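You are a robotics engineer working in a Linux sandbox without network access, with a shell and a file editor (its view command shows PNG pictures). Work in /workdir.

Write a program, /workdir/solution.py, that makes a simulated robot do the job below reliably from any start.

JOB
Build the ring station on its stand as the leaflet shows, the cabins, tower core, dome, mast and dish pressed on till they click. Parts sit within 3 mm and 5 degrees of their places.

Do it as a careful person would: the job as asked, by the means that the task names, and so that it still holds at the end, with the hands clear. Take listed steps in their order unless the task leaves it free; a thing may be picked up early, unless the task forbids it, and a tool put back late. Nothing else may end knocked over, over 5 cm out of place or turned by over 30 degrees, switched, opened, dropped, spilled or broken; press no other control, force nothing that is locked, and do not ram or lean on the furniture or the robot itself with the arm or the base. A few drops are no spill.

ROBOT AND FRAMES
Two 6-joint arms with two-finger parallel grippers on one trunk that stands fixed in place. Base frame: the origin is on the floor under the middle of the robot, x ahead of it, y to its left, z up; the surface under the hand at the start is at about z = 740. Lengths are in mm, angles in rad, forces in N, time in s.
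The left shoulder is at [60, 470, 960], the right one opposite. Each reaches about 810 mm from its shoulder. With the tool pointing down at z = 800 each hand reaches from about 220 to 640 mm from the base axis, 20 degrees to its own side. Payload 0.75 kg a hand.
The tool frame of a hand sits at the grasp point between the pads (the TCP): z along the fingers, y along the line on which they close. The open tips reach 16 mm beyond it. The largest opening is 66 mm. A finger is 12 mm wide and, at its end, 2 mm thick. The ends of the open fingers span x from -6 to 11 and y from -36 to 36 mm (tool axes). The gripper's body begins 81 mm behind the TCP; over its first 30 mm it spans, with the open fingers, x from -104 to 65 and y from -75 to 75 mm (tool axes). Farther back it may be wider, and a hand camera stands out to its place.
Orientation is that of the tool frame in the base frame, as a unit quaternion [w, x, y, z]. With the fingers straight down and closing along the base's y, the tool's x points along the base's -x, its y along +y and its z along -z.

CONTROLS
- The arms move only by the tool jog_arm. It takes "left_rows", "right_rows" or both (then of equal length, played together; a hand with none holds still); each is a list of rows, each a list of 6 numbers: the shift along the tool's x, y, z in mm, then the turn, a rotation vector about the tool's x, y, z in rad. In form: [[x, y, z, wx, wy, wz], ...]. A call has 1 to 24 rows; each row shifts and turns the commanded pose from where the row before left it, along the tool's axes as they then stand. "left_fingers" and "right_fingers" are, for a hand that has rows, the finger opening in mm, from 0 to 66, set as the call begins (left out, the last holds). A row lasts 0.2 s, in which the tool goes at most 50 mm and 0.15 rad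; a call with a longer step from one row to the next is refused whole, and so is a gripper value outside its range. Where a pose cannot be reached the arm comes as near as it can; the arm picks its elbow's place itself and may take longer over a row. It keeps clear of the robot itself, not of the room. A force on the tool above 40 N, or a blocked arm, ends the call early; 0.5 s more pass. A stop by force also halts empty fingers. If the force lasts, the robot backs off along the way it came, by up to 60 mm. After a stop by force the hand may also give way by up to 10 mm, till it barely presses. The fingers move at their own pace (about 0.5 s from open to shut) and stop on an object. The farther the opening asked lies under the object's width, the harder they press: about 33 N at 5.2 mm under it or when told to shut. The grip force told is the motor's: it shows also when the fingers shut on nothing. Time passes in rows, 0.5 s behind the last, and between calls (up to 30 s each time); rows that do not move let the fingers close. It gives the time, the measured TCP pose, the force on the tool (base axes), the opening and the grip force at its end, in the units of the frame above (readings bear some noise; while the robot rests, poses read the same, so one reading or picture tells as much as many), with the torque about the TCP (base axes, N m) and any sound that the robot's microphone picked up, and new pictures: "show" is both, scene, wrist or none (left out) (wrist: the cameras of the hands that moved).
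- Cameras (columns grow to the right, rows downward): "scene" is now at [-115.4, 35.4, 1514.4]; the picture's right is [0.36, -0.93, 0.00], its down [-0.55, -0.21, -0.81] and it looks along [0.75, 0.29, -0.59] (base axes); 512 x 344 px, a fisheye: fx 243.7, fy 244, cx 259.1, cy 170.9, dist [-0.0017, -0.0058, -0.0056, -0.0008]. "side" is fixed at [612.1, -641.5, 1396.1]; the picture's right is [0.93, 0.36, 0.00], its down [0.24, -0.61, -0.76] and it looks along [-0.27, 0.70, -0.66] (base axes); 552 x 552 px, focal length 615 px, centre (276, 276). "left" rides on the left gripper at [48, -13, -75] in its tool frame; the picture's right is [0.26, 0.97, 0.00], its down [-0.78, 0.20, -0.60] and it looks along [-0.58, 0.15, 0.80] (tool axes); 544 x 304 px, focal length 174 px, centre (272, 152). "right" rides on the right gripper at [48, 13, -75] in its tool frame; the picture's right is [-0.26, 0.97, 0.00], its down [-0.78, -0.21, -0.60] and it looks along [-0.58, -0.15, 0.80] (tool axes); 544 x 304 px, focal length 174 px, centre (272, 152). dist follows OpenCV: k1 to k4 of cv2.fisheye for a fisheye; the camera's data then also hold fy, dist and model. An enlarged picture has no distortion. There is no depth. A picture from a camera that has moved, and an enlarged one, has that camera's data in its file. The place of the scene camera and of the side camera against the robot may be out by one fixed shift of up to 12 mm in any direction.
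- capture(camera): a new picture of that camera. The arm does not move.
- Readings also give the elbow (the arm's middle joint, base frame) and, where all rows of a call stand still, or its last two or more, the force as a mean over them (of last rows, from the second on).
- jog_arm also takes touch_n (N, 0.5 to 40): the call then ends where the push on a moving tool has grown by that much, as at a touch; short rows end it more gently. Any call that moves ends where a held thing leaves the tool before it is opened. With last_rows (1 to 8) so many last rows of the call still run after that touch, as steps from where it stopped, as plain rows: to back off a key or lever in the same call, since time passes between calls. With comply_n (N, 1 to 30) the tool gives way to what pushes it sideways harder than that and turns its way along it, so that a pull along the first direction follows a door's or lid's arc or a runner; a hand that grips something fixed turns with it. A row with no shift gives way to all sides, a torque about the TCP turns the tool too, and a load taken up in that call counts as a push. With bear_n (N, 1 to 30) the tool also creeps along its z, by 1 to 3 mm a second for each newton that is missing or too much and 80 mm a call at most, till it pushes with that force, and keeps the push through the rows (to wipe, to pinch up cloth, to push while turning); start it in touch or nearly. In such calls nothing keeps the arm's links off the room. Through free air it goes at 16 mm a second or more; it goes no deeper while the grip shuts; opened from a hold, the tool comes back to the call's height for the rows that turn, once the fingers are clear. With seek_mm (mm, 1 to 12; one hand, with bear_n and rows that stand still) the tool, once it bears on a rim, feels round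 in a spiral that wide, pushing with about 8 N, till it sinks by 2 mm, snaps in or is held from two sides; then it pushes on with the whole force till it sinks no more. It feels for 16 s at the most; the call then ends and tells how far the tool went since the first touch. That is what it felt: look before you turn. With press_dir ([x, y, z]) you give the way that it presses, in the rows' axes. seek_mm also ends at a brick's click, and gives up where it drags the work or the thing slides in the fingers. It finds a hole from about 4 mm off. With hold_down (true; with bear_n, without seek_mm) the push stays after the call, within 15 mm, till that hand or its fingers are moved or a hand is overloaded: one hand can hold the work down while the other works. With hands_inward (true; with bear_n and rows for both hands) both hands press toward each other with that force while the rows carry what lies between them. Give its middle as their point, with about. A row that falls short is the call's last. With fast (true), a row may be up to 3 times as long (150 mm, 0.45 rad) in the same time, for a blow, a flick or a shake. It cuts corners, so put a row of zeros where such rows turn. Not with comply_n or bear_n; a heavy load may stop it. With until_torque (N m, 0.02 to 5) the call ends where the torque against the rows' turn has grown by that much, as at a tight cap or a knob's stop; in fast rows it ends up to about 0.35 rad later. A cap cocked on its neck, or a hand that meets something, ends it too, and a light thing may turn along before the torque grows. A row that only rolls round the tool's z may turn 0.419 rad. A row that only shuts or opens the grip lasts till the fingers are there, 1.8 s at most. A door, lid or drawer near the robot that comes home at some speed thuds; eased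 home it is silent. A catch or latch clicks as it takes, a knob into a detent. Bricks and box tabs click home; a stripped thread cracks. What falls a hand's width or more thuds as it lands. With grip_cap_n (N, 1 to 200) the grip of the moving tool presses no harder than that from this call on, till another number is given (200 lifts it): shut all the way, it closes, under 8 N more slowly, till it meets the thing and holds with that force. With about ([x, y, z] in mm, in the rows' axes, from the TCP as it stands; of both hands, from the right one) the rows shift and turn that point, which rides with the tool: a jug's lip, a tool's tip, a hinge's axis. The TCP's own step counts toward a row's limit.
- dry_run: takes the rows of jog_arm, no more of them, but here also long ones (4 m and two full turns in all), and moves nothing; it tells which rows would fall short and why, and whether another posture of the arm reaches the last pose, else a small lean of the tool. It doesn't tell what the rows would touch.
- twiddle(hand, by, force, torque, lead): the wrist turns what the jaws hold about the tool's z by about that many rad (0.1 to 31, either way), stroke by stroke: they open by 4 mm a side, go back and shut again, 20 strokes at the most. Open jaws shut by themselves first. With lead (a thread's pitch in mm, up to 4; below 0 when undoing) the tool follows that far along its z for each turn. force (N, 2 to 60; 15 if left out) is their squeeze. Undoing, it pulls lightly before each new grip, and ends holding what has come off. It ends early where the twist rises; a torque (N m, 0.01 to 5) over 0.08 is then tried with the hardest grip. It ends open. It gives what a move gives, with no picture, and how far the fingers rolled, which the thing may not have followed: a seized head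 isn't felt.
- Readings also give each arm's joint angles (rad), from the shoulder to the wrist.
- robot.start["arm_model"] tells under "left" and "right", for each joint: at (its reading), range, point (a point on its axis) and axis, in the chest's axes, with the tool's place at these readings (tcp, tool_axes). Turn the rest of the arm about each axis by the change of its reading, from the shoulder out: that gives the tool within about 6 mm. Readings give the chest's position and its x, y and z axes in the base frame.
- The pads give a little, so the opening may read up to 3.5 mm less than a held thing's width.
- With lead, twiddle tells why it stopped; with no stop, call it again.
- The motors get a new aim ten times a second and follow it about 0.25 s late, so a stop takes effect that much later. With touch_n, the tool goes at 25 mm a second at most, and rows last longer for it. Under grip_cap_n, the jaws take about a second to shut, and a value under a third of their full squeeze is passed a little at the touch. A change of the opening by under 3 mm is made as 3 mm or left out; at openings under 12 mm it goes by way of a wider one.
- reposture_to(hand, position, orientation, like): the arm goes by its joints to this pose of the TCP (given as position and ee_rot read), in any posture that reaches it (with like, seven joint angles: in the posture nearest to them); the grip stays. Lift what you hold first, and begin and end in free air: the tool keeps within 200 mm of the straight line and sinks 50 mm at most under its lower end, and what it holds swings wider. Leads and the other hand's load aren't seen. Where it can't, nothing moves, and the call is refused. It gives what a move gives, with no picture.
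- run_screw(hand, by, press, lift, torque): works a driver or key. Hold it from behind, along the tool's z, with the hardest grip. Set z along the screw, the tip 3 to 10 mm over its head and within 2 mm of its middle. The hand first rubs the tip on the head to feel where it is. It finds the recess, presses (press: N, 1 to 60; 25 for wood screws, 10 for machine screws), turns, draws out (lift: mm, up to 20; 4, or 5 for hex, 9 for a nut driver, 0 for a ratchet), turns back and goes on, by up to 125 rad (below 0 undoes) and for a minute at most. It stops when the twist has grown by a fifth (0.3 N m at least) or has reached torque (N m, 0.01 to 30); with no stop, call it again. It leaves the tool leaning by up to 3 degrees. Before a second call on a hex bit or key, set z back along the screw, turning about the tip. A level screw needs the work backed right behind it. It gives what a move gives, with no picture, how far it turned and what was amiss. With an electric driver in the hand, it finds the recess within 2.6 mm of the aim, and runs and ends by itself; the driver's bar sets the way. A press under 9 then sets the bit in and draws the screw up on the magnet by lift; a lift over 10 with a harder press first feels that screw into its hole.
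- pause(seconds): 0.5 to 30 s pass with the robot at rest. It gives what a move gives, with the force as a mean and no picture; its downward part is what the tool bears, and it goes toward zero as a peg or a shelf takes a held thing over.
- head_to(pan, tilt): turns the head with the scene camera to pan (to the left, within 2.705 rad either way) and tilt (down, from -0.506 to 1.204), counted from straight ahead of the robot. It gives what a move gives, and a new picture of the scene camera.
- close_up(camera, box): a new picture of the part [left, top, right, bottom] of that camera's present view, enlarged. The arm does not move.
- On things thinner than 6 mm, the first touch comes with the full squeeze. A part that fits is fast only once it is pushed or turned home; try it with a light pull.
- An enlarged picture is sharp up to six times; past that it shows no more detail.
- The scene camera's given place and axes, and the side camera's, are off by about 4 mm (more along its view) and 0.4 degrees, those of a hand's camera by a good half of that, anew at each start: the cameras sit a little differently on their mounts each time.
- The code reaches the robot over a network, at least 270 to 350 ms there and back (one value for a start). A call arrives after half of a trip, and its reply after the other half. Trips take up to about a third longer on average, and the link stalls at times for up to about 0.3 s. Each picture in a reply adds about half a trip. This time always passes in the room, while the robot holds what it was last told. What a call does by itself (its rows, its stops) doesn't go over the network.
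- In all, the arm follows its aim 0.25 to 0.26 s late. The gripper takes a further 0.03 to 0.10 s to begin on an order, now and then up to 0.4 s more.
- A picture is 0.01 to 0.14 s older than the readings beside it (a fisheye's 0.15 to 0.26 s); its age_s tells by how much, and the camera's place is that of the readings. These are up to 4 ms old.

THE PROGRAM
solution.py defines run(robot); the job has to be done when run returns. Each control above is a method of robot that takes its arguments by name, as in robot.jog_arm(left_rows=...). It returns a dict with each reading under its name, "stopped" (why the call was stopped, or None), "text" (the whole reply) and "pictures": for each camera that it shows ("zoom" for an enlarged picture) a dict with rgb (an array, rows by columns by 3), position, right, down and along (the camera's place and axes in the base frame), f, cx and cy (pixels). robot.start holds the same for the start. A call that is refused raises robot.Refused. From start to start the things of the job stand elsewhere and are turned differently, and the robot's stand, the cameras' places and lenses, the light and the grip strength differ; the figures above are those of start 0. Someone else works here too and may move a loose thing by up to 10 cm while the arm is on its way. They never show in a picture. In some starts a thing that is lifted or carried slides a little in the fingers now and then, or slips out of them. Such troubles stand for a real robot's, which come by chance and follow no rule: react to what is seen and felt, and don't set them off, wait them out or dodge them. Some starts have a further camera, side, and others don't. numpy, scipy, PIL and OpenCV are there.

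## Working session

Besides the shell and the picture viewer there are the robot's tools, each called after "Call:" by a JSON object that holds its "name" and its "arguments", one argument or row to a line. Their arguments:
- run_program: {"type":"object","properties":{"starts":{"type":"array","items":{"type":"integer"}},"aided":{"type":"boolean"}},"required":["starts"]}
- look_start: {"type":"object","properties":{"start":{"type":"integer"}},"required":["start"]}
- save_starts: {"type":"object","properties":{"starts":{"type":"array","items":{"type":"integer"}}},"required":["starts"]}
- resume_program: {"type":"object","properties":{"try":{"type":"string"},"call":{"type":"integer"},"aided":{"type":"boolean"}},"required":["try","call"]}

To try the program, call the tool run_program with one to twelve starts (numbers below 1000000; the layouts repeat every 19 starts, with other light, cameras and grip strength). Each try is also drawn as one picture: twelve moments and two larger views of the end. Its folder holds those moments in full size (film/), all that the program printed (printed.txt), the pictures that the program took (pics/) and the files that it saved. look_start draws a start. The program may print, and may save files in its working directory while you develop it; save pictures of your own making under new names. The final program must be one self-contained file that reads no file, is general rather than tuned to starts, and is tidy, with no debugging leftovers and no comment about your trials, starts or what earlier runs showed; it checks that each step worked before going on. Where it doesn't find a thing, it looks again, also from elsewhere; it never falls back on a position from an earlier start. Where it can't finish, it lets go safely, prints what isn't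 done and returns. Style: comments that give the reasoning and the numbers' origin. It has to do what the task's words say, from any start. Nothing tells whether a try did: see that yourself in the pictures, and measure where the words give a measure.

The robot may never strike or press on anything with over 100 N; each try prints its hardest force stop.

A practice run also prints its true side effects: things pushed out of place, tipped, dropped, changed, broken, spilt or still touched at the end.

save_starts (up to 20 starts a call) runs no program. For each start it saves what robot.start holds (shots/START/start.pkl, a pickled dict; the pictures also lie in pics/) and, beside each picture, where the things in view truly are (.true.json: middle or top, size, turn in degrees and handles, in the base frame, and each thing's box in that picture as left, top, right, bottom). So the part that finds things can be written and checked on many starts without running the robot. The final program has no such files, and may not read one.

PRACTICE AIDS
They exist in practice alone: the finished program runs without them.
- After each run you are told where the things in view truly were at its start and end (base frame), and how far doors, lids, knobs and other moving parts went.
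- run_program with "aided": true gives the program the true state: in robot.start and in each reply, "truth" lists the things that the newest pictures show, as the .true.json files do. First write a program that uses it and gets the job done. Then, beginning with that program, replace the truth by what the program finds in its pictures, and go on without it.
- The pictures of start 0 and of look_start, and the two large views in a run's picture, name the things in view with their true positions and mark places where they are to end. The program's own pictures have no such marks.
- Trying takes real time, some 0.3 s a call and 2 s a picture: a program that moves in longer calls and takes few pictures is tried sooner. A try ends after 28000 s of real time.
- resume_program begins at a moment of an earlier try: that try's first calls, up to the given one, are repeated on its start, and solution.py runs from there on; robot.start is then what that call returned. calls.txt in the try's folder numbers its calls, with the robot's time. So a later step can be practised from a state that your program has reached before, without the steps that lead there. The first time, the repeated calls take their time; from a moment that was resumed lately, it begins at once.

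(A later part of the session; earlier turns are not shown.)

```bash
cd /workdir; cat src/d_arm.py
```

```text
from c_vis import *

# ---------------------------------------------------------------------------------------------
# The arms
# ---------------------------------------------------------------------------------------------

# Link lengths and joint ranges as robot.start["arm_model"] gives them. The upper arm is cranked.
UPPER, CRANK, FORE, HAND = np.hypot(300, 60), np.arctan2(60, 300), 300., 199.7
LOW = np.array([-3.05, -1.81, .2, -3.05, .2, -3.05])       # the wrist's pitch stays off its dead point at 0
HIGH = np.array([3.05, 1.22, 3.1, 3.05, 2.19, 3.05])
STRETCH = 594.      # farthest from the shoulder that the wrist is sent; the arm is straight at 606
DOWN = pose(np.diag([-1., 1., -1.]))
TIP = np.array([3.65, 0., 15.6])       # the middle of the fingers' ends in the tool's frame
# The plate that carries both arms ends at this x and z. Balls (tool frame, radius) that cover the hand keep off it.
PLATE = (210., 900.)
HULL = np.array([(0, 45, -96, 48), (0, -45, -96, 48), (-80, 0, -110, 42), (50, 0, -86, 36), (0, 0, -160, 55), (0, 0, -210, 55)], float)
# Each joint's stiffness (N m / rad), from the force that is read when the command lies beyond a hard stop,
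# and the scatter (rad) with which it lands when it is sent somewhere.
STIFFNESS = np.array([70., 270., 250., 90., 125., 12.])
LANDING = np.array([.8, 1.2, 1.5, 1.4, 1.7, 2.]) * 1e-3
JOINT_SETS = [[j for j in range(6) if k >> j & 1] for k in range(1, 64)]


def spin(a, i, j):
    """Rotation matrices for an array of angles, turning axis i toward axis j."""
    R = np.tile(EYE, np.shape(a) + (1, 1))
    R[..., i, i] = R[..., j, j] = np.cos(a)
    R[..., j, i] = np.sin(a)
    R[..., i, j] = -np.sin(a)
    return R


class Trouble(Exception):
    """A step didn't go as planned; the caller looks again and tries anew."""


class Arm:
    """One arm with its hand and camera.

    The motors' readings are off by a fixed angle in each joint, which calibration finds. Poses
    here are true ones; q and aim are the joint angles as read and as last commanded."""

    def __init__(self, robot, name):
        self.robot, self.name = robot, name
        self.side = 1 if name == 'right' else -1
        self.shoulder = np.array([60., -470. * self.side, 960.])
        self.offset, self.reach, self.extra_lag = np.zeros(6), np.zeros(3), np.zeros((2, 6))
        self.clicks = 0
        self.note(robot.start)
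        self.aim = self.q
        self.lens = View(robot.start['pictures'][name])
        self.eye_read = inv(self.forward(self.q)) @ self.lens.camera
        self.eye = self.eye_read
        self.parked, self.held = False, None

    def forward(self, q):
        s = self.side
        A = spin(s * q[0], 0, 1)
        F = A @ spin(q[1] + q[2], 2, 0)
        R = F @ spin(s * q[3], 0, 1) @ spin(q[4], 2, 0) @ spin(s * q[5], 0, 1)
        return pose(R, self.shoulder + UPPER * (A @ spin(q[1] + CRANK, 2, 0))[:, 2] + FORE * F[:, 2] + HAND * R[:, 2])

    def inverse(self, T):
        """The joint angles, elbow up, for a pose or an array of poses; stretched out where too far."""
        s = self.side
        w = T[..., :3, 3] - HAND * T[..., :3, 2] - self.shoulder
        d = norm(w, axis=-1)
        yaw = np.arctan2(w[..., 1], w[..., 0])
        bend = np.arccos(np.clip((d * d - UPPER ** 2 - FORE ** 2) / (2 * UPPER * FORE), -1, 1))
        lean = np.arccos(w[..., 2] / d) - np.arctan2(FORE * np.sin(bend), UPPER + FORE * np.cos(bend))
        M = spin(-lean - bend, 2, 0) @ spin(-yaw, 0, 1) @ T[..., :3, :3]
        return np.stack([s * yaw, lean - CRANK, bend + CRANK, s * np.arctan2(M[..., 1, 2], M[..., 0, 2]),
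                         np.arccos(np.clip(M[..., 2, 2], -1, 1)), s * np.arctan2(M[..., 2, 1], -M[..., 2, 0])], -1)

    def tool(self, q=None):
        return self.forward((self.q if q is None else q) + self.offset) @ shift(*self.reach)

    def joints_for(self, T):
        return self.inverse(T @ shift(*-self.reach)) - self.offset

    def plate_gap(self, T, q):
        """The room between the robot's own plate and the hand or the forearm."""
        def gap(x, z, radius):
            return np.hypot(np.maximum(x - PLATE[0], 0), np.maximum(z - PLATE[1], 0)) - radius
        x, z = (T[..., k, :3] @ HULL[:, :3].T + T[..., k, 3:] for k in (0, 2))
        pitch, back = q[..., 1:2] + q[..., 2:3], np.array([70., 140.])
        forearm = gap(x[..., -1:] - back * np.sin(pitch) * np.cos(q[..., :1]), z[..., -1:] - back * np.cos(pitch), 40)
        return np.minimum(gap(x, z, HULL[:, 3]).min(-1), forearm.min(-1))

    def strain(self, T):
        """How awkward poses are for this arm: 0 when easy, infinite when out of reach."""
        q = self.joints_for(T)
        bend = q[..., 2] - CRANK - .015
        d = np.sqrt(UPPER ** 2 + FORE ** 2 + 2 * UPPER * FORE * np.cos(np.maximum(bend, 0)))
        room = (np.minimum(q - LOW, HIGH - q) * (1, 1.8, 1, 1, 1, 1)).min(-1)       # the shoulder needs the least spare
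        room = np.minimum(room, self.plate_gap(T, q) / 120)
        cost = (np.maximum(d - 555, 0) / 25) ** 2 + (np.maximum(.35 - room, 0) / .15) ** 2 + .3 * q[..., 3] ** 2
        return np.where((d < STRETCH) & (room > .08) & (np.abs(q[..., 3]) < 2), cost, np.inf)

    def within_reach(self, T):
        """T, drawn toward the shoulder if the arm would be overstretched."""
        w = T[:3, 3] - HAND * T[:3, 2] - self.shoulder
        return shift(*-unit(w) * max(0, norm(w) - STRETCH + 3)) @ T

    def jacobian(self, point):
        """How a point of the tool moves and how the tool turns (base axes) with each joint."""
        T = self.tool()
        return np.array([np.r_[carry(U, point) - carry(T, point), turn_of(U @ inv(T))]
                         for U in (self.tool(self.q + d) for d in np.eye(6) * 1e-4)]).T * 1e4

    def miss(self, T, point):
        """What the point (tool frame) and the tool's orientation lack of T, in base axes."""
        now = self.tool()
        return np.r_[carry(T, point) - carry(now, point), turn_of(T @ inv(now))]

    def note(self, reply):
        """Takes in a reply's readings. The joints are told to 1 mrad; the position sharpens them."""
        q = np.array(reply[self.name + '_joint angles'])[[0, 1, 3, 4, 5, 6]]
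        p = self.forward(q)[:3, 3]
        J = np.array([self.forward(q + d)[:3, 3] - p for d in np.eye(6) * 1e-4]).T * 1e4
        self.q = q + J.T @ np.linalg.solve(J @ J.T + 1e4 * EYE, reply[self.name + '_position'] - p)
        self.opening = reply[self.name + '_opening']
        self.force = np.array(reply[self.name + '_wrist_force'])
        self.reply = reply
        self.listen(reply)

    def listen(self, reply):
        for line in reply['text'].split('\n'):
            if line.startswith('heard'):
                self.clicks += line.count('snap') + line.count('click')

    def check(self):
        if self.reply['stopped']:
            self.aim = self.q       # a stop sets the command to the measured pose
            raise Trouble(self.reply['stopped'])

    def jog(self, rows, opening=None):
        args = {self.name + '_rows': [[float(x) for x in row] for row in rows]}
        if opening is not None:
            args[self.name + '_fingers'] = float(np.clip(opening, 0, 66))
        self.note(self.robot.jog_arm(show='none', **args))
        self.check()

    def command(self, aim):
        """An absolute move. Unlike a jog it leaves no drift in the command, so the fine work is done by it."""
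        T = self.forward(aim)
        x, y, z, w = Rotation.from_matrix(T[:3, :3]).as_quat().tolist()
        try:
            self.note(self.robot.reposture_to(hand=self.name, position=T[:3, 3].tolist(), orientation=[w, x, y, z],
                                              like=np.insert(aim, 2, 0).tolist()))
        except self.robot.Refused as refusal:
            raise Trouble(f'a move was refused ({refusal})')
        self.aim = aim
        self.check()

    def grip(self, opening):
        self.jog([[0] * 6] * 2, opening)

    def lag(self, q):
        """Friction and weight leave each joint off its command: by the first row when it last moved
        down its scale, by the second when up. Measured in free air; the shoulder's grows with reach."""
        r = UPPER * np.sin(q[1] + CRANK) + FORE * np.sin(q[1] + q[2])
        return np.array([[2.6, .074 * r, 11, 1.7, 5.5, 2.5], [-2.6, .027 * (r - 285), 1, -1.7, -.5, -3]]) * 1e-3 + self.extra_lag

    def lead(self, q, aim, goal):
        """The command that takes the joints from q, held by aim, to goal.

        A joint that is to stay is commanded well inside its friction, where the scatter can't move it."""
        most, least = self.lag(goal)
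        inside = np.minimum(2 * LANDING, (most - least) / 2)
        stay = np.clip(aim, q - most + inside, q - least - inside)
        return np.where(np.abs(goal - q) > 2e-5, goal - np.where(goal > q, least, most), stay)

    def follow(self, stops, pace=40., opening=None):
        """Runs through the joint angles in stops at pace mm a row, easing in and out."""
        aims, q = [self.aim], self.q
        for stop in stops:
            aims += [self.lead(q, aims[-1], q + (stop - q) * .1)]
            aims += [self.lead(q + (stop - q) * .1, aims[-1], stop)]
            q = stop
        fine = np.concatenate([np.linspace(a, b, 10, endpoint=False) for a, b in zip(aims, aims[1:])] + [aims[-1:]])
        poses = [self.forward(q) for q in fine]
        steps = np.array([apart(A, B) for A, B in zip(poses, poses[1:])])
        run = np.r_[0, np.cumsum(np.maximum(norm(steps[:, :3], axis=1) / pace, norm(steps[:, 3:], axis=1) / .13))]
        n = int(run[-1] + 1)
        shares = np.minimum(np.minimum(np.arange(1, n + 3), np.arange(n + 2, 0, -1)), 2.5) if n > 3 else np.ones(n)
        at = np.r_[0, np.cumsum(shares)] / shares.sum() * run[-1]
        path = np.array([np.interp(at, run, column) for column in fine.T]).T
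        rows = [apart(self.forward(a), self.forward(b)) for a, b in zip(path, path[1:])]
        for first in range(0, len(rows), 24):
            self.jog(rows[first:first + 24], opening)
        self.aim = path[-1]

    def line(self, T, pace=15., opening=None):
        """A straight move."""
        A = self.tool()
        d = apart(A, T)
        n = int(norm(d[:3]) / 15) + 1
        self.follow([self.joints_for(nudge(A, d * (k + 1) / n)) for k in range(n)], pace, opening)

    def rise(self, mm, pace=15.):
        self.line(self.within_reach(shift(0, 0, mm) @ self.tool()), pace)

    def step(self, T, point, within, free=True):
        """One correction toward T by the readings; within scales the six parts of the miss.

        Every joint that moves lands a little off, so it uses the set of joints that promises the least
        remaining error. In free air, where they land also improves the model of their lag."""
        e, J = self.miss(T, point) / within, self.jacobian(point) / np.array(within)[:, None]
        least, move = e @ e, None
        for chosen in JOINT_SETS:
            dq = np.zeros(6)
            dq[chosen] = np.linalg.solve(J[:, chosen].T @ J[:, chosen] + np.eye(len(chosen)) * 300, J[:, chosen].T @ e)
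            left = ((J @ dq - e) ** 2).sum() + ((J * LANDING * (dq != 0)) ** 2).sum() / 2
            if left < least:
                least, move = left, dq
        if move is None:
            return False
        before = self.q
        self.command(self.lead(self.q, self.aim, self.q + move))
        for j in np.nonzero((self.q - before) * np.sign(move) > LANDING / 2)[0] if free else ():
            way = int(move[j] > 0)
            self.extra_lag[way, j] += .25 * np.clip((self.q - self.aim - self.lag(self.q)[way])[j], -.006, .006)
        return True

    def settle(self, T, point, within, tries=4):
        for _ in range(tries):
            if norm(self.miss(T, point) / within) < 1 or not self.step(T, point, within):
                return

    def bear(self, T, point, force):
        """Presses that point of the tool, held up at T, on what is under it with a force (N, base axes).

        A command that merely lay deeper would also shove sideways, by about 0.7 of the push, since the joints
        give unequally. So each joint is commanded on by just its own torque over its stiffness."""
        q, J = self.joints_for(T), self.jacobian(point)
        lag, sinking = self.lag(q), np.linalg.solve(J, (0, 0, -1, 0, 0, 0))
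        trail = lag.mean(0) + np.clip(sinking / 5e-4, -1, 1) * (lag[1] - lag[0]) / 2
        self.command(q - trail + J[:3].T @ force / 1000 / STIFFNESS)

    def zoom(self, points, border=1.25):
        """An enlarged picture that takes in these points."""
        size = np.array([self.lens.w, self.lens.h], float)
        uv = np.clip(self.lens.pixel(carry(inv(self.tool() @ self.eye), points)), 0, size)
        half = size / 2 * np.clip((np.ptp(uv, axis=0) * border / size).max(), 1 / 6, 1)
        middle = np.clip((uv.min(0) + uv.max(0)) / 2, half, size - half)
        reply = self.robot.close_up(camera=self.name, box=np.r_[middle - half, middle + half].tolist())
        self.listen(reply)
        view = View(reply['pictures']['zoom'])
        view.q = self.inverse(view.camera @ inv(self.eye_read))
        view.tool = self.tool(view.q)
        return view.variant(view.tool @ self.eye)

    def look(self, points, border=1.25):
        view = self.zoom(points, border)
        return view.variant(cover=[(fingers(self.opening), view.tool)])

    def find_eye(self):
        """The camera sits some mm off its nominal place; the open fingertips in its picture tell how."""
        tips = [TIP + (0, y, z) for y in (-42, 42) for z in (0, -20)]
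        view = self.zoom(carry(self.tool(), tips)).variant(self.eye_read)
        shape, T = fingers(self.opening), pose()
        for _ in range(3):
            fit = Fit(shape, [view], pose(), doubt(pose(), 3, .02), T)
            T = fit.T
        if fit.match < .6:
            raise Trouble('the fingertips are not clear in the picture')
        self.eye = inv(T) @ self.eye_read
```

```bash
cd /workdir; cat src/e_scene.py
```

```text
from d_arm import *
from scipy.spatial import cKDTree

# ---------------------------------------------------------------------------------------------
# What is on the table, as the head camera finds it
# ---------------------------------------------------------------------------------------------

TABLE = 740.
TRAY_FLOOR = 5.
NEAR_TILES = [(x, y) for x in (350, 640) for y in (270, -60, -390)]
ALL_TILES = NEAR_TILES + [(x, y) for x in (350, 640) for y in (590, -710)] + [(870, 400), (870, -450)]


class Kind:
    """What all parts of one kind share. A part's frame has its origin under it and z up as built.

    rests are the ways it can lie, the usual one first. symmetry counts the turns about z after which
    it looks the same. pinches are the places to hold it by: (middle, closing line, width, how far the
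    fingertips reach past the middle, cost). entry is how far above its place it meets its pegs or its
    hole, and top the height at which fingertips can press on it, with their opening."""

    def __init__(self, name, paint, count, rests, symmetry, pinches=(), entry=0, top=None, clicks=False):
        self.name, self.paint, self.count, self.symmetry, self.pinches = name, paint, count, symmetry, pinches
        self.entry, self.top, self.clicks = entry, top, clicks
        self.shape, self.sketch = SHAPES[name], SKETCHES[name]
        self.skin = self.shape.skin(2 if count else 10 if name == 'leaflet' else 3)
        self.tree = cKDTree(self.skin)
        self.middle, self.half = (self.skin.min(0) + self.skin.max(0)) / 2, np.ptp(self.skin, axis=0) / 2
        self.radius = norm(self.skin - self.middle, axis=1).max()
        self.spins = np.array([about_z(2 * PI * k / symmetry) for k in range(symmetry)])
        self.rests = []
        for R in rests:
            T = R @ shift(*-self.middle)
            self.rests.append(shift(0, 0, -carry(T, self.skin)[:, 2].min()) @ T)

    def lying(self, T):
        """Which rest the pose T is nearest to, and all poses that look like T and lie in that way."""
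        poses, ups = T @ self.spins, np.array([R[2, :3] for R in self.rests])
        if self.symmetry == ROUND:       # a round part's x axis is put where the rests have it
            poses = T @ about_z(np.arctan2(-T[2, 1], -T[2, 0])) @ self.spins
        alike = poses[:, 2, :3] @ ups.T
        k = alike.max(0).argmax()
        return k, poses if abs(ups[k][2]) > .99 else poses[[alike[:, k].argmax()]]


FLAT, OVER = pose(), about_x(PI)
ROUND = 24      # a round part counts as having this many equal headings
ACROSS, ALONG = (0, 1, 0), (1, 0, 0)
KINDS = {k.name: k for k in [
    Kind('stand', GREY, 0, [FLAT], 2),
    Kind('ring_tray', SLATE, 0, [FLAT], 1),
    Kind('tower_tray', SLATE, 0, [FLAT], 1),
    Kind('leaflet', 0, 0, [FLAT], 1),
    Kind('cabin', ORANGE, 4, [FLAT, about_x(PI / 2), OVER, about_y(PI / 2)], 2,
         [((0, 0, 10), ACROSS, 19.7, 6, 0), ((0, 0, 10), ALONG, 41.5, 6, .5)], 9, (18.5, 0), True),
    Kind('segment', WHITE, 4, [FLAT, OVER], 1,
         [((80.6 * np.cos(a) - 80, 80.6 * np.sin(a), 4.75), (np.cos(a), np.sin(a), 0), 17, 3.5, 4 * a * a)
          for a in rad([0, 10, -10, 20, -20, 29, -29])], 19, (9.5, 0)),
    Kind('deck', BLUE, 1, [FLAT, OVER], ROUND, [((0, 0, 5), ACROSS, 50, 3.5, 0)], 19, (10, 22)),
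    Kind('dish', YELLOW, 1, [FLAT, OVER, about_y(rad(52))], ROUND, [((0, 0, 16), ACROSS, 36, 5, 0)], 7, (13, 8), True),
    Kind('mast', RED, 1, [about_y(rad(96))], ROUND,
         [((0, 0, 22), ACROSS, 9.6, 3.5, 0), ((0, 0, 27), ACROSS, 9.6, 3.5, .5)], 9, (42, 0), True),
    Kind('dome', WHITE, 1, [FLAT, about_y(rad(100)), OVER], ROUND, [((0, 0, 6), ACROSS, 34, 4.5, 0)], 9, (23, 5), True),
    Kind('panel', NAVY, 2, [FLAT, about_x(PI / 2)], 2,
         [((0, 0, 68), ACROSS, 4, 6, 0), ((10, 0, 71), ACROSS, 4, 4, .6), ((-10, 0, 71), ACROSS, 4, 4, .6),
          ((0, 0, 71), ALONG, 32, 4, .7), ((0, 0, 60), ALONG, 32, 5, .7), ((0, 0, 45), ALONG, 32, 5, 1)], 12, (76, 0)),
    Kind('core', GREY, 1, [about_y(PI / 2), FLAT], ROUND,
         [((0, 0, 24), ACROSS, 28, 7, 0), ((0, 0, 38), ACROSS, 28, 5, 1), ((0, 0, 54), ACROSS, 9.9, 4, 3)], 14, (63, 0), True)]}


class Thing:
    def __init__(self, kind, T, merit=1.):
        self.kind, self.T, self.merit = kind, T, merit
        self.failed = []        # the hands and grasps that didn't hold it
        self.clicked, self.home, self.pushes = False, False, 0      # of a part on the stand

    @property
    def trouble(self):
        return len(self.failed)

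    def failures(self, arm, grasp):
        """The added cost of trying again what has failed before."""
        return sum(1 + 3 * (a is arm and norm(apart(g.G, grasp.G) * (1, 1, 1, 20, 20, 20)) < 8) for a, g in self.failed)

    @property
    def centre(self):
        return carry(self.T, self.kind.middle)

    def points(self):
        return carry(self.T, self.kind.skin)

    def overlaps(self, other):
        if norm(self.centre - other.centre) > self.kind.radius + other.kind.radius:
            return False
        return (other.kind.tree.query(carry(inv(other.T), self.points()))[0] < 3).mean() > .12


class Scene:
    """The stand, the trays, the leaflet, the loose parts and the parts built so far."""

    def __init__(self, robot):
        self.robot = robot
        self.stand, self.trays, self.leaflet = None, [], None
        self.loose, self.built = [], []        # a built part's T is in the stand's frame
        self.station = SHAPES['stand']
        self.head = None
        self.slip = np.zeros(3)                # the head camera's true place less its stated one

    def station_without(self, thing):
        return SHAPES['stand'] + join(t.kind.shape.at(t.T) for t in self.built if t is not thing)

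    def set_built(self, built):
        self.built = built
        self.station = self.station_without(None)

    def floor(self, P):
        """The height of the table or tray under these points."""
        P = np.asarray(P)
        z = np.full(P.shape[:-1], TABLE)
        for tray in self.trays:
            inside = (np.abs(carry(inv(tray.T), P)[..., :2]) < tray.kind.half[:2]).all(-1)
            z = np.where(inside, TABLE + TRAY_FLOOR, z)
        return z

    def on_table(self, point):
        """The table's edges aren't known, but it surely lies under the trays and between them."""
        corners = [carry(t.T, np.array(rectangle(-1, 1, -1, 1, 0)) * t.kind.half) for t in self.trays]
        hull = cv2.convexHull(np.concatenate(corners + [carry(self.stand.T, circle(90, 0))])[:, :2].astype(np.float32))
        return cv2.pointPolygonTest(hull, (float(point[0]), float(point[1])), True) > 25

    def photograph(self, spots):
        """A sharp view from the head, pieced together from enlargements round these spots on the table."""
        if self.head is None:
            self.head = View(self.robot.head_to(pan=-.05, tilt=.9)['pictures']['scene'])
        tiles = []
        for x, y in spots:
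            C = carry(inv(self.head.camera), (x, y, TABLE))
            off = np.hypot(*C[:2])
            u, v = self.head.c + self.head.f * np.arctan2(off, C[2]) * C[:2] / off      # the fisheye's projection
            tiles.append(self.robot.close_up(camera='scene', box=[u - 52, v - 52, u + 52, v + 52])['pictures']['zoom'])
        view = mosaic(tiles)
        return view.variant(shift(*self.slip) @ view.camera)

    def correct_slip(self, d):
        """The head camera has turned out to stand d from where it was taken to, and so has all that it saw."""
        self.slip = self.slip + d
        for thing in [self.stand, self.leaflet] + self.trays + self.loose:
            if thing:
                thing.T = shift(*d) @ thing.T

    def drop_on_floor(self, view, T, kind, height):
        """T slid along the line of sight until the part's middle is at that height."""
        centre = carry(T, kind.middle)
        return shift(*view.on_level(view.project(centre), height) - centre) @ T

    def find_large(self, view, kind, shape, spots, headings, reach):
        """The stand, a tray or the leaflet: the best match near any of the spots."""
        tries = []
        for spot in spots:
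            piece = view.around(carry(shift(*spot), kind.middle), kind.radius + reach)
            tries += [(*sweep(shape, shift(*spot) @ about_z(a), piece, reach), piece) for a in headings]
        fits = []
        for _, T, piece in sorted(tries, key=lambda t: -t[0])[:4]:
            T = self.drop_on_floor(view, T, kind, TABLE + kind.middle[2])
            fits.append(Fit(shape, [piece], T, doubt(T, (15, 15, 6 if self.stand is None else 1), (.3, .3, 4))))
        return max(fits, key=lambda f: f.score)

    def find_stand(self, view):
        """Its black foot is the darkest large patch on the table."""
        dark = -cv2.blur(np.log(view.rgb[::4, ::4].max(2).astype(np.float32) + 10), (22, 18))
        P = view.on_level(np.stack(np.meshgrid(np.arange(dark.shape[1]), np.arange(dark.shape[0])), -1) * 4, TABLE)
        dark -= cv2.blur(dark, (50, 50)) + 9 * ((P[..., 0] < 300) | (P[..., 0] > 720) | (np.abs(P[..., 1] + 60) > 400))
        spots = []
        for _ in range(3):
            spots.append(P.reshape(-1, 3)[dark.argmax()])
            dark[norm(P - spots[-1], axis=-1) < 80] = -99
        fit = self.find_large(view, KINDS['stand'], self.station, spots, np.arange(0, 2 * PI if self.built else PI, rad(6)), 45)
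        if fit.match < .5:
            raise Trouble('the stand is not to be seen')
        return fit.T

    def first_survey(self):
        view = self.photograph(NEAR_TILES)
        T = self.find_stand(view)
        # The stand's size in the picture tells how far the camera is off along its line of sight.
        along = unit(T[:3, 3] - view.camera[:3, 3])
        self.slip = along * (TABLE - T[2, 3]) / along[2]
        view = view.variant(shift(*self.slip) @ view.camera)
        self.stand = Thing(KINDS['stand'], level(shift(*self.slip) @ T))
        y = T[1, 3]
        for name, spots in (('ring_tray', [(450, y + 250)]), ('tower_tray', [(450, y - 240)]), ('leaflet', [(660, y - 120), (660, y + 30)])):
            fit = self.find_large(view, KINDS[name], SHAPES[name], [(*s, TABLE) for s in spots], rad(np.arange(-16, 17, 2.5)), 140)
            if fit.match > .4:
                thing = Thing(KINDS[name], level(fit.T))
                if name == 'leaflet':
                    self.leaflet = thing
                else:
                    self.trays.append(thing)
        self.find_parts(view)

    def judge(self, view, kind, T, cov):
        """Fits a part near T. Its merit, up to 1, tells how well its edges and its colour are borne out."""
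        piece = view.around(carry(T, kind.middle), kind.radius + 15)
        fit = Fit(kind.sketch, [piece], T, cov, first=1)
        mask = cv2.erode(piece.silhouette(kind.sketch, fit.T), np.ones((2, 2))) > 0
        filled = piece.likeness(kind.paint)[mask].mean() if mask.any() else 0
        return Thing(kind, fit.T, (fit.match + fit.rim) / 2 * min(1, .25 + 1.5 * filled) * fit.count / (fit.count + 3))

    def seeds(self, view, kind, count):
        """The pixels round which most edges of the kind's colour lie that no known thing explains."""
        free = np.ones((view.h, view.w), np.uint8)
        for shape, T in self.solids() + [(SHAPES['leaflet'], self.leaflet.T @ shift(0, 0, 6))] * bool(self.leaflet):
            free[view.silhouette(shape, T) > 0] = 0
        for tray in self.trays:
            for u in Contour(tray.kind.shape, tray.T, view, 3000).u:
                cv2.circle(free, (round(u[0]), round(u[1])), 3, 0, -1)
        edges = view.once('edges', lambda: norm(np.dstack(view.slopes(1.)), axis=2))
        heat = edges ** 2 / (edges ** 2 + .04 ** 2) * view.likeness(kind.paint) * cv2.erode(free, np.ones((5, 5)))
        heat = cv2.GaussianBlur(heat.astype(np.float32), (0, 0), 8)[::4, ::4].copy()
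        P = view.on_level(np.stack(np.meshgrid(np.arange(heat.shape[1]), np.arange(heat.shape[0])), -1) * 4, TABLE)
        heat[(P[..., 0] < 240) | (np.hypot(P[..., 0] - 60, np.abs(P[..., 1]) - 470) > 780) | (np.abs(P[..., 1]) > 750)] = 0
        out = []
        while len(out) < count and heat.max() > .015:
            v, u = np.unravel_index(heat.argmax(), heat.shape)
            out.append((4 * u, 4 * v))
            cv2.circle(heat, (int(u), int(v)), int(3 + kind.radius / 7), 0, -1)
        return out

    def candidates(self, view, kind, seed, rests):
        """The best fits of a part that lies, in one of these ways, at about that pixel."""
        tries, reach = [], 12 + kind.radius * .6
        for rest in rests:
            height = carry(rest, kind.middle)[2]
            spot = view.on_level(seed, TABLE + TRAY_FLOOR + height) - height * UP
            piece = view.around(spot + height * UP, kind.radius + reach)
            same = kind.symmetry if abs(rest[2, 2]) > .99 else 1
            for a in np.arange(0, 2 * PI / same - .01, rad(10 if kind.radius > 40 else 15)):
                tries.append((*sweep(kind.sketch, shift(*spot) @ about_z(a) @ rest, piece, reach), height))
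        out = []
        for score, T, height in sorted(tries, key=lambda t: -t[0])[:4 * len(rests) + 8 * (kind.count == 1)]:
            T = self.drop_on_floor(view, T, kind, self.floor(carry(T, kind.middle)) + height)
            out.append(self.judge(view, kind, T, doubt(T, (8, 8, 2), (5, 5, 12))))
        return out

    def find_parts(self, view):
        """Confirms the loose parts where they were, then searches for all that are unaccounted for.

        Clear matches in the usual way of lying are taken first, so that they can't be mistaken for others."""
        view = view.variant(cover=[(self.station, self.stand.T)] + [(t.kind.shape, t.T) for t in self.trays])
        again = [self.judge(view, t.kind, t.T, doubt(t.T, (3, 3, 1), 3)) for t in self.loose]
        self.loose = [new for new, old in zip(again, self.loose) if new.merit > .6 and norm(new.centre - old.centre) < 10]
        for most_rests, least_merit in ((1, .5), (4, .4)):
            for kind in KINDS.values():
                found = []
                for seed in self.seeds(view, kind, 2 + 3 * self.missing(kind)) if self.missing(kind) else ():
                    found += self.candidates(view, kind, seed, kind.rests[:most_rests])
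                for thing in sorted(found, key=lambda t: -t.merit):
                    if thing.merit > least_merit and self.missing(kind) and not any(map(thing.overlaps, self.loose)):
                        self.loose.append(thing)

    def stand_seen(self):
        """The stand's pose as the head camera has it now."""
        view = self.photograph([self.stand.T[:2, 3] + (25, 0)])
        fit = Fit(self.station, [view], self.stand.T, doubt(self.stand.T, (4, 4, .5), (.2, .2, 2)))
        return level(fit.T if fit.match > .55 else self.find_stand(self.photograph(NEAR_TILES)))

    def survey(self, tiles=NEAR_TILES):
        view = self.photograph(tiles)
        fit = Fit(self.station, [view.around(self.stand.centre, 170)], self.stand.T, doubt(self.stand.T, (4, 4, .5), (.2, .2, 2)))
        if fit.match < .55 or norm(fit.T[:2, 3] - self.stand.T[:2, 3]) > 5:
            self.move_stand(self.find_stand(view))
        self.find_parts(view)

    def move_stand(self, T):
        """The stand looks the same after half a turn; of the two, the pose nearer the last one is kept."""
        self.stand.T = level(T @ about_z(PI * (T[:3, 0] @ self.stand.T[:3, 0] < 0)))

    def missing(self, kind):
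        return kind.count - sum(t.kind is kind for t in self.loose + self.built)

    def solids(self):
        return [(self.station, self.stand.T)] + [(t.kind.shape, t.T) for t in self.loose]


def level(T):
    """T set flat on the table."""
    return shift(T[0, 3], T[1, 3], TABLE) @ about_z(np.arctan2(T[1, 0], T[0, 0]))
```

```bash
cd /workdir; cat src/f_plan.py
```

```text
from e_scene import *

# ---------------------------------------------------------------------------------------------
# Planning: which hand takes which part how, so that it can also put it in its place
# ---------------------------------------------------------------------------------------------

# The hand in the tool's frame. A finger's sections: z, x from and to, y from and to (outward from its pad).
FINGER = np.array([[-81, -19, 19, 8, 28], [-58, -19, 25, 8, 29], [-48, -19, 23, 8, 29], [-37, -19.5, 19.5, 4.9, 24.2],
                   [15.6, -2, 9, 0, 2.6]])
# Its body, wrist, camera housing and camera, each as its least and its greatest corner.
BOXES = np.array([[(-36, -75, -111), (36, 75, -81)], [(-42, -50, -230), (42, 50, -111)],
                  [(-106, -24, -135), (-36, 24, -88)], [(36, -27, -105), (66, 27, -68)]], float)
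CORNERS = np.array([[(b[i, 0], b[j, 1], b[k, 2]) for i in (0, 1) for j in (0, 1) for k in (0, 1)] for b in BOXES]).reshape(-1, 3)
BODY_ROOM = 5.      # the body keeps this much more room than the fingertips, being farther from where the camera aims
PLAY = 4.           # room between each open finger and the part as the hand comes down
RELEASE = 3.        # and as it lets go
SIGHT = unit(TIP - (48, 0, -75))        # from the hand's camera to its fingertips


def hand_gap(P, narrow, wide):
    """About how far the nearest of the points (tool frame) is from the hand, while it opens from narrow to wide."""
    gap = 50.
    x, y, z = P[(np.abs(P[:, 0]) < 50) & (P[:, 2] > -81) & (P[:, 2] < 60)].T
    if len(x):
        x0, x1, y0, y1 = (np.interp(z, FINGER[:, 0], FINGER[:, k]) for k in range(1, 5))
        gap = np.max([x0 - x, x - x1, y0 + narrow / 2 - np.abs(y), np.abs(y) - y1 - wide / 2, z - 15.6], 0).min()
    P = P[P[:, 2] < -30]
    for low, high in BOXES if len(P) else ():
        gap = min(gap, np.maximum(low - P, P - high).max(1).min() - BODY_ROOM)
    return gap


def tightness(gap, least=-1.):
    return np.inf if gap < least else max(0, 2.5 - gap) ** 2 / 2


class Space:
    """Everything that a hand or a carried part could run into, as points."""

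    def __init__(self, scene, without=None):
        self.scene = scene
        fixed = [t.points() for t in [scene.stand, scene.leaflet] + scene.trays + scene.loose if t and t is not without]
        P = np.concatenate(fixed + [carry(scene.stand.T, t.points()) for t in scene.built if t is not without])
        self.P = P[P[:, 2] > TABLE + TRAY_FLOOR + 1.5]
        self.tree = cKDTree(self.P)
        self.coarse = self.P[np.unique(np.round(self.P / 8), axis=0, return_index=True)[1]]

    def gap(self, T, narrow, wide, fine=True):
        """The room round a hand at T: to things, and to the table or tray under it."""
        near = self.P[np.abs(self.P - T[:3, 3]).max(1) < 70] if fine else self.P[:0]
        gap = hand_gap(carry(inv(T), np.r_[near, self.coarse]), narrow, wide)
        tips = carry(T, [(x, y, 15.6) for x in (-2, 9) for y in (-wide / 2 - 2, wide / 2 + 2)])
        body = carry(T, CORNERS)
        return min(gap, (tips[:, 2] - self.scene.floor(tips)).min() + 1.5, body[:, 2].min() - TABLE - TRAY_FLOOR - BODY_ROOM)

    def part_gap(self, kind, T):
        return self.tree.query(carry(T, kind.skin[::5]), distance_upper_bound=40)[0].min()

    def cost(self, T, width, opening, least):
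        """What it costs to have the hand come down to T and go up again, open round a part."""
        gap = np.inf
        for lift in (0, 12, 35):
            gap = min(gap, self.gap(shift(0, 0, lift) @ T, width + 1, opening))
            if gap < least:
                break
        return tightness(gap, least)


class Grasp:
    """G is the tool's pose in the part's frame.

    A skewed grasp comes in turned about the vertical, and the closing fingers swing the part round."""

    def __init__(self, G, width, cost, skew=np.eye(4), slack=0.):
        self.G, self.width, self.cost = G, width, cost
        self.skew, self.opening = skew, min(width + 2 * PLAY + slack, 66)

    def skewed(self, up, a):
        about = shift(*carry(self.G, TIP))
        return Grasp(self.G, self.width, self.cost + 2 + 10 * a * a, about @ pose(turn(a * up)) @ inv(about), 25 * abs(a))


@lru_cache(None)
def grasps(kind, rest):
    """The ways to hold a part that lies so: each level pinch, either way round, leaning about the closing line."""
    R, out = kind.rests[rest], []
    up = R[2, :3]
    for middle, line, width, depth, cost in kind.pinches:
        if abs(up @ line) > .2:
            continue
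        for y in (np.array(line, float), -np.array(line, float)):
            z = -unit(up - (up @ y) * y)
            for lean in rad(np.arange(-91, 92, 7)):
                G = pose(np.c_[np.cross(y, z), y, z], middle) @ about_y(lean) @ shift(*depth * UP - TIP)
                # The fingertips' lower corner stays a millimetre above the floor.
                lift = max(0, 1.2 - carry(R @ G, [(-1.1, 0, 15.6), (8.4, 0, 15.6)])[:, 2].min())
                G = shift(*lift * up) @ G
                clear = carry(R @ G, CORNERS)[:, 2].min() > BODY_ROOM + 2
                if clear and lift < depth - .3 and hand_gap(carry(inv(G), kind.skin), width + 2 * PLAY, 66) > 0:
                    out.append(Grasp(G, width, cost + (lean / .8) ** 2 + 2 * (lift / depth) ** 2))
    return out


@lru_cache(None)
def presses(kind):
    """The ways to set the fingertips on top of a part, by their ends or, leaning, by their lower corners."""
    (height, opening), out = kind.top, []
    for lean in rad(np.arange(-48, 49, 8)):
        G = shift(0, 0, height) @ DOWN @ about_y(lean) @ shift(*np.sign(lean) * np.array([4., 0, 0]) - TIP)
        if hand_gap(carry(inv(shift(0, 0, 2) @ G), kind.skin), opening, opening) > 0:
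            out.append(Grasp(G, opening, 4 * lean * lean))
    return out


class Choices:
    """One hand's poses for each grasp (rows) of a part at each of some poses (columns), with their costs.

    Reach is costed for all at once. Room is slow to reckon, so it is added only where a plan would use it."""

    def __init__(self, arm, space, grasps, poses, least=-1., above=0., picking=False):
        self.space, self.grasps, self.least = space, grasps, least
        self.arm, self.openings = arm, [g.opening if picking else g.width + 2 * RELEASE for g in grasps]
        self.tools = poses @ np.reshape([g.skew @ g.G if picking else g.G for g in grasps], (-1, 1, 4, 4))
        strain = np.maximum(arm.strain(self.tools), arm.strain(shift(0, 0, above) @ self.tools)) if above else arm.strain(self.tools)
        # The camera judges distance least well, so it should look down on the part rather than across.
        lean, slant = (np.arccos(np.clip(-self.tools[..., 2, :3] @ line, -1, 1)) for line in (UP, SIGHT))
        self.costs = strain + .5 * lean ** 2 + (2.5 if above else .7) * slant ** 2
        if picking:      # a hand that is already over the part had better not turn far
            near = norm(arm.tool()[:3, 3] - poses[0][:3, 3]) < 200
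            self.costs += (1.5 if near else .1) * np.abs(arm.joints_for(self.tools) - arm.q)[..., 3:].max(-1)
        self.known = np.zeros(self.costs.shape, bool)

    def confirm(self, b, k):
        """True if that cost was final already."""
        if self.known[b, k]:
            return True
        self.known[b, k] = True
        self.costs[b, k] += self.space.cost(self.tools[b, k], self.grasps[b].width, self.openings[b], self.least)
        return False

    def best(self):
        """The final cost and the column of each grasp's best pose."""
        for b, row in enumerate(self.costs):
            while np.isfinite(row.min()) and not self.confirm(b, row.argmin()):
                pass
        return self.costs.min(1), self.costs.argmin(1)


class Plan:
    """arm takes thing, which lies at source, by grasp and brings it to target: into its place, or else onto the table."""

    def __init__(self, cost, arm, thing, grasp, source, target, place):
        self.cost, self.arm, self.thing, self.grasp = cost, arm, thing, grasp
        self.source, self.target, self.place = source, target, place

    @property
    def tool(self):
        """The hand's pose for taking the thing."""
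        return self.source @ self.grasp.skew @ self.grasp.G


def cheapest(plans):
    return min((p for p in plans if p and np.isfinite(p.cost)), key=lambda p: p.cost, default=None)


class Planner:
    RELAY = 5.      # the cost of setting a part down and taking it anew

    def __init__(self, scene, arms):
        self.scene, self.arms = scene, arms

    def picks(self, arm, thing, space):
        """The grasps by which that hand can take the thing, with their costs and the thing's pose for each."""
        rest, poses = thing.kind.lying(thing.T)
        options = grasps(thing.kind, rest)
        costs, k = Choices(arm, space, options, poses, picking=True).best()
        if min(costs, default=0) > 6 and len(poses) < ROUND:
            options = options + [g.skewed(poses[0][2, :3], a) for g in options for a in (-.6, -.3, .3, .6)]
            costs, k = Choices(arm, space, options, poses, picking=True).best()
        costs = costs + [g.cost + thing.failures(arm, g) for g in options]
        return [(costs[b], options[b], poses[k[b]]) for b in np.argsort(costs) if np.isfinite(costs[b])]

    def fittings(self, arm, kind, options, places, space):
        """For each grasp: the cost of its best way into one of the places, the part's pose there, and the place."""
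        poses = np.concatenate([self.scene.stand.T @ place @ kind.spins for place in places])
        costs, k = Choices(arm, space, options, poses, least=.5, above=30).best()
        return [(cost, poses[i], places[i // kind.symmetry]) for cost, i in zip(costs, k)]

    def direct(self, thing, places, arms):
        space, plans = Space(self.scene, thing), []
        for arm in arms:
            picks = self.picks(arm, thing, space)
            if picks:
                ends = self.fittings(arm, thing.kind, [p[1] for p in picks], places, space)
                plans += [Plan(a + b, arm, thing, grasp, source, target, place)
                          for (a, grasp, source), (b, target, place) in zip(picks, ends)]
        return cheapest(plans)

    def spots(self, kind, rest, space):
        """Poses on bare table or tray, between the arms, where a part has room to be set down."""
        out = []
        for x in np.arange(310, 610, 30):
            for y in np.arange(-420, 331, 30):
                if self.scene.on_table((x, y, TABLE)) and space.tree.query((x, y, TABLE + 10))[0] > 22:
                    for a in np.arange(24) * PI / 12:
                        out.append(shift(x, y, self.scene.floor((x, y, 0))) @ about_z(a) @ kind.rests[rest])
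        return np.array(out)

    def by_relay(self, thing, places, arms, held=None):
        """The first half of the best way that sets the thing down once, for the other hand or another grasp."""
        kind, space, best = thing.kind, Space(self.scene, thing), None
        firsts = [(arm, held or self.picks(arm, thing, space)[:40]) for arm in arms]
        for rest in RELAY_RESTS.get(kind.name, (0,)):
            spots = self.spots(kind, rest, space)
            same = kind.symmetry if abs(kind.rests[rest][2, 2]) > .99 else 1
            halves = [[], []]
            for arm, picks in firsts:
                if picks:
                    halves[0].append((Choices(arm, space, [p[1] for p in picks], spots, 1.), np.array([p[0] for p in picks]), picks))
            for arm in self.arms:
                options = grasps(kind, rest)
                costs = np.array([f[0] + g.cost for f, g in zip(self.fittings(arm, kind, options, places, space), options)])
                keep = [b for b in np.argsort(costs)[:25] if np.isfinite(costs[b])]
                if keep:
                    halves[1].append((Choices(arm, space, [options[b] for b in keep], spots, 1.), costs[keep], None))
            if not all(halves):
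                continue
            crowding = np.full(len(spots) // same, np.nan)
            members = np.arange(len(spots)).reshape(-1, same, 24 // same).transpose(0, 2, 1).reshape(-1, same)
            for _ in range(1500):
                totals = [np.array([(c.costs + extra[:, None]).min(0) for c, extra, _ in half]) for half in halves]
                total = sum(t.min(0)[members].min(1) for t in totals) + np.nan_to_num(crowding, nan=0, posinf=np.inf)
                n = total.argmin()
                if not total[n] < (best.cost - self.RELAY if best else np.inf):
                    break
                if np.isnan(crowding[n]):
                    for m in np.argsort(total)[:40]:
                        crowding[m] = tightness(space.part_gap(kind, spots[members[m, 0]]) / 6, 1)
                    continue
                chosen = []
                for half, t in zip(halves, totals):
                    h, i = np.unravel_index(t[:, members[n]].argmin(), (len(half), same))
                    choices, extra, picks = half[h]
                    chosen.append((choices, (choices.costs[:, members[n, i]] + extra).argmin(), members[n, i], picks))
                if all([choices.confirm(b, k) for choices, b, k, _ in chosen]):
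                    choices, b, k, picks = chosen[0]
                    best = Plan(total[n] + self.RELAY, choices.arm, thing, picks[b][1], picks[b][2], spots[k], None)
                    break
        return best

    def plan(self, things, places, arms=None):
        """The cheapest next move for any of the things, or None."""
        best = cheapest(self.direct(t, places, arms or self.arms) for t in things)
        for thing in sorted(things, key=lambda t: t.trouble):
            if best is None or best.place is not None and best.cost > self.RELAY + 4:
                best = cheapest([best, self.by_relay(thing, places, arms or self.arms)])
                if best:
                    break
        return best

    def onward(self, arm, places):
        """How to go on with a part in the hand, as it sits there: into one of the places, or else down somewhere."""
        held, space, best = arm.held, Space(self.scene), None
        kind, grasp = held.kind, Grasp(inv(held.P), held.width, 0)
        if places:
            (cost, target, place), = self.fittings(arm, kind, [grasp], places, space)
            best = cheapest([Plan(cost, arm, held.thing, grasp, None, target, place)])
            best = best or self.by_relay(held.thing, places, [arm], [(0, grasp, None)])
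        return best or self.aside(arm, held.thing, [(0, grasp, None)], space)

    def aside(self, arm, thing, picks, space):
        """The best of these picks for setting the thing down wherever there is room, lying as it did."""
        spots = self.spots(thing.kind, thing.kind.lying(thing.T)[0], space)
        choices = Choices(arm, space, [p[1] for p in picks], spots, 1.)
        choices.costs += [tightness(space.part_gap(thing.kind, T) / 6, 1) + 9 * (norm(T[:3, 3] - thing.T[:3, 3]) < 60) for T in spots]
        return cheapest(Plan(a + b, arm, thing, grasp, source, spots[k], None) for (a, grasp, source), b, k in zip(picks, *choices.best()))

    def pressing(self, thing):
        """A hand and its pose for pressing on a part that stands on its pegs."""
        space, options = Space(self.scene, thing), presses(thing.kind)
        poses = np.array([self.scene.stand.T @ thing.T @ about_z(k * PI / 12) for k in range(24)])
        return cheapest(Plan(cost + grasp.cost, arm, thing, grasp, None, poses[k], thing.T) for arm in self.arms
                        for grasp, cost, k in zip(options, *Choices(arm, space, options, poses, .5, 30).best()))


RELAY_RESTS = {'core': (1,), 'panel': (1,), 'cabin': (0, 1)}     # the rests that a part is set down in, if not its first

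# The leaflet's steps: each kind with its places in the stand's frame.
STEPS = [('segment', [about_z(PI / 4 + k * PI / 2) @ shift(80, 0, 48) for k in range(4)]),
         ('cabin', [about_z(k * PI / 2) @ shift(80, 0, 58) @ about_z(PI / 2) for k in range(4)]),
         ('core', [shift(0, 0, 48)]),
         ('deck', [shift(0, 0, 92)]),
         ('dome', [shift(0, 0, 102)]),
         ('mast', [shift(0, 0, 116.5)]),
         ('dish', [shift(0, 0, 151.5)]),
         ('panel', [shift(48, 0, 48), shift(-48, 0, 48)])]
```

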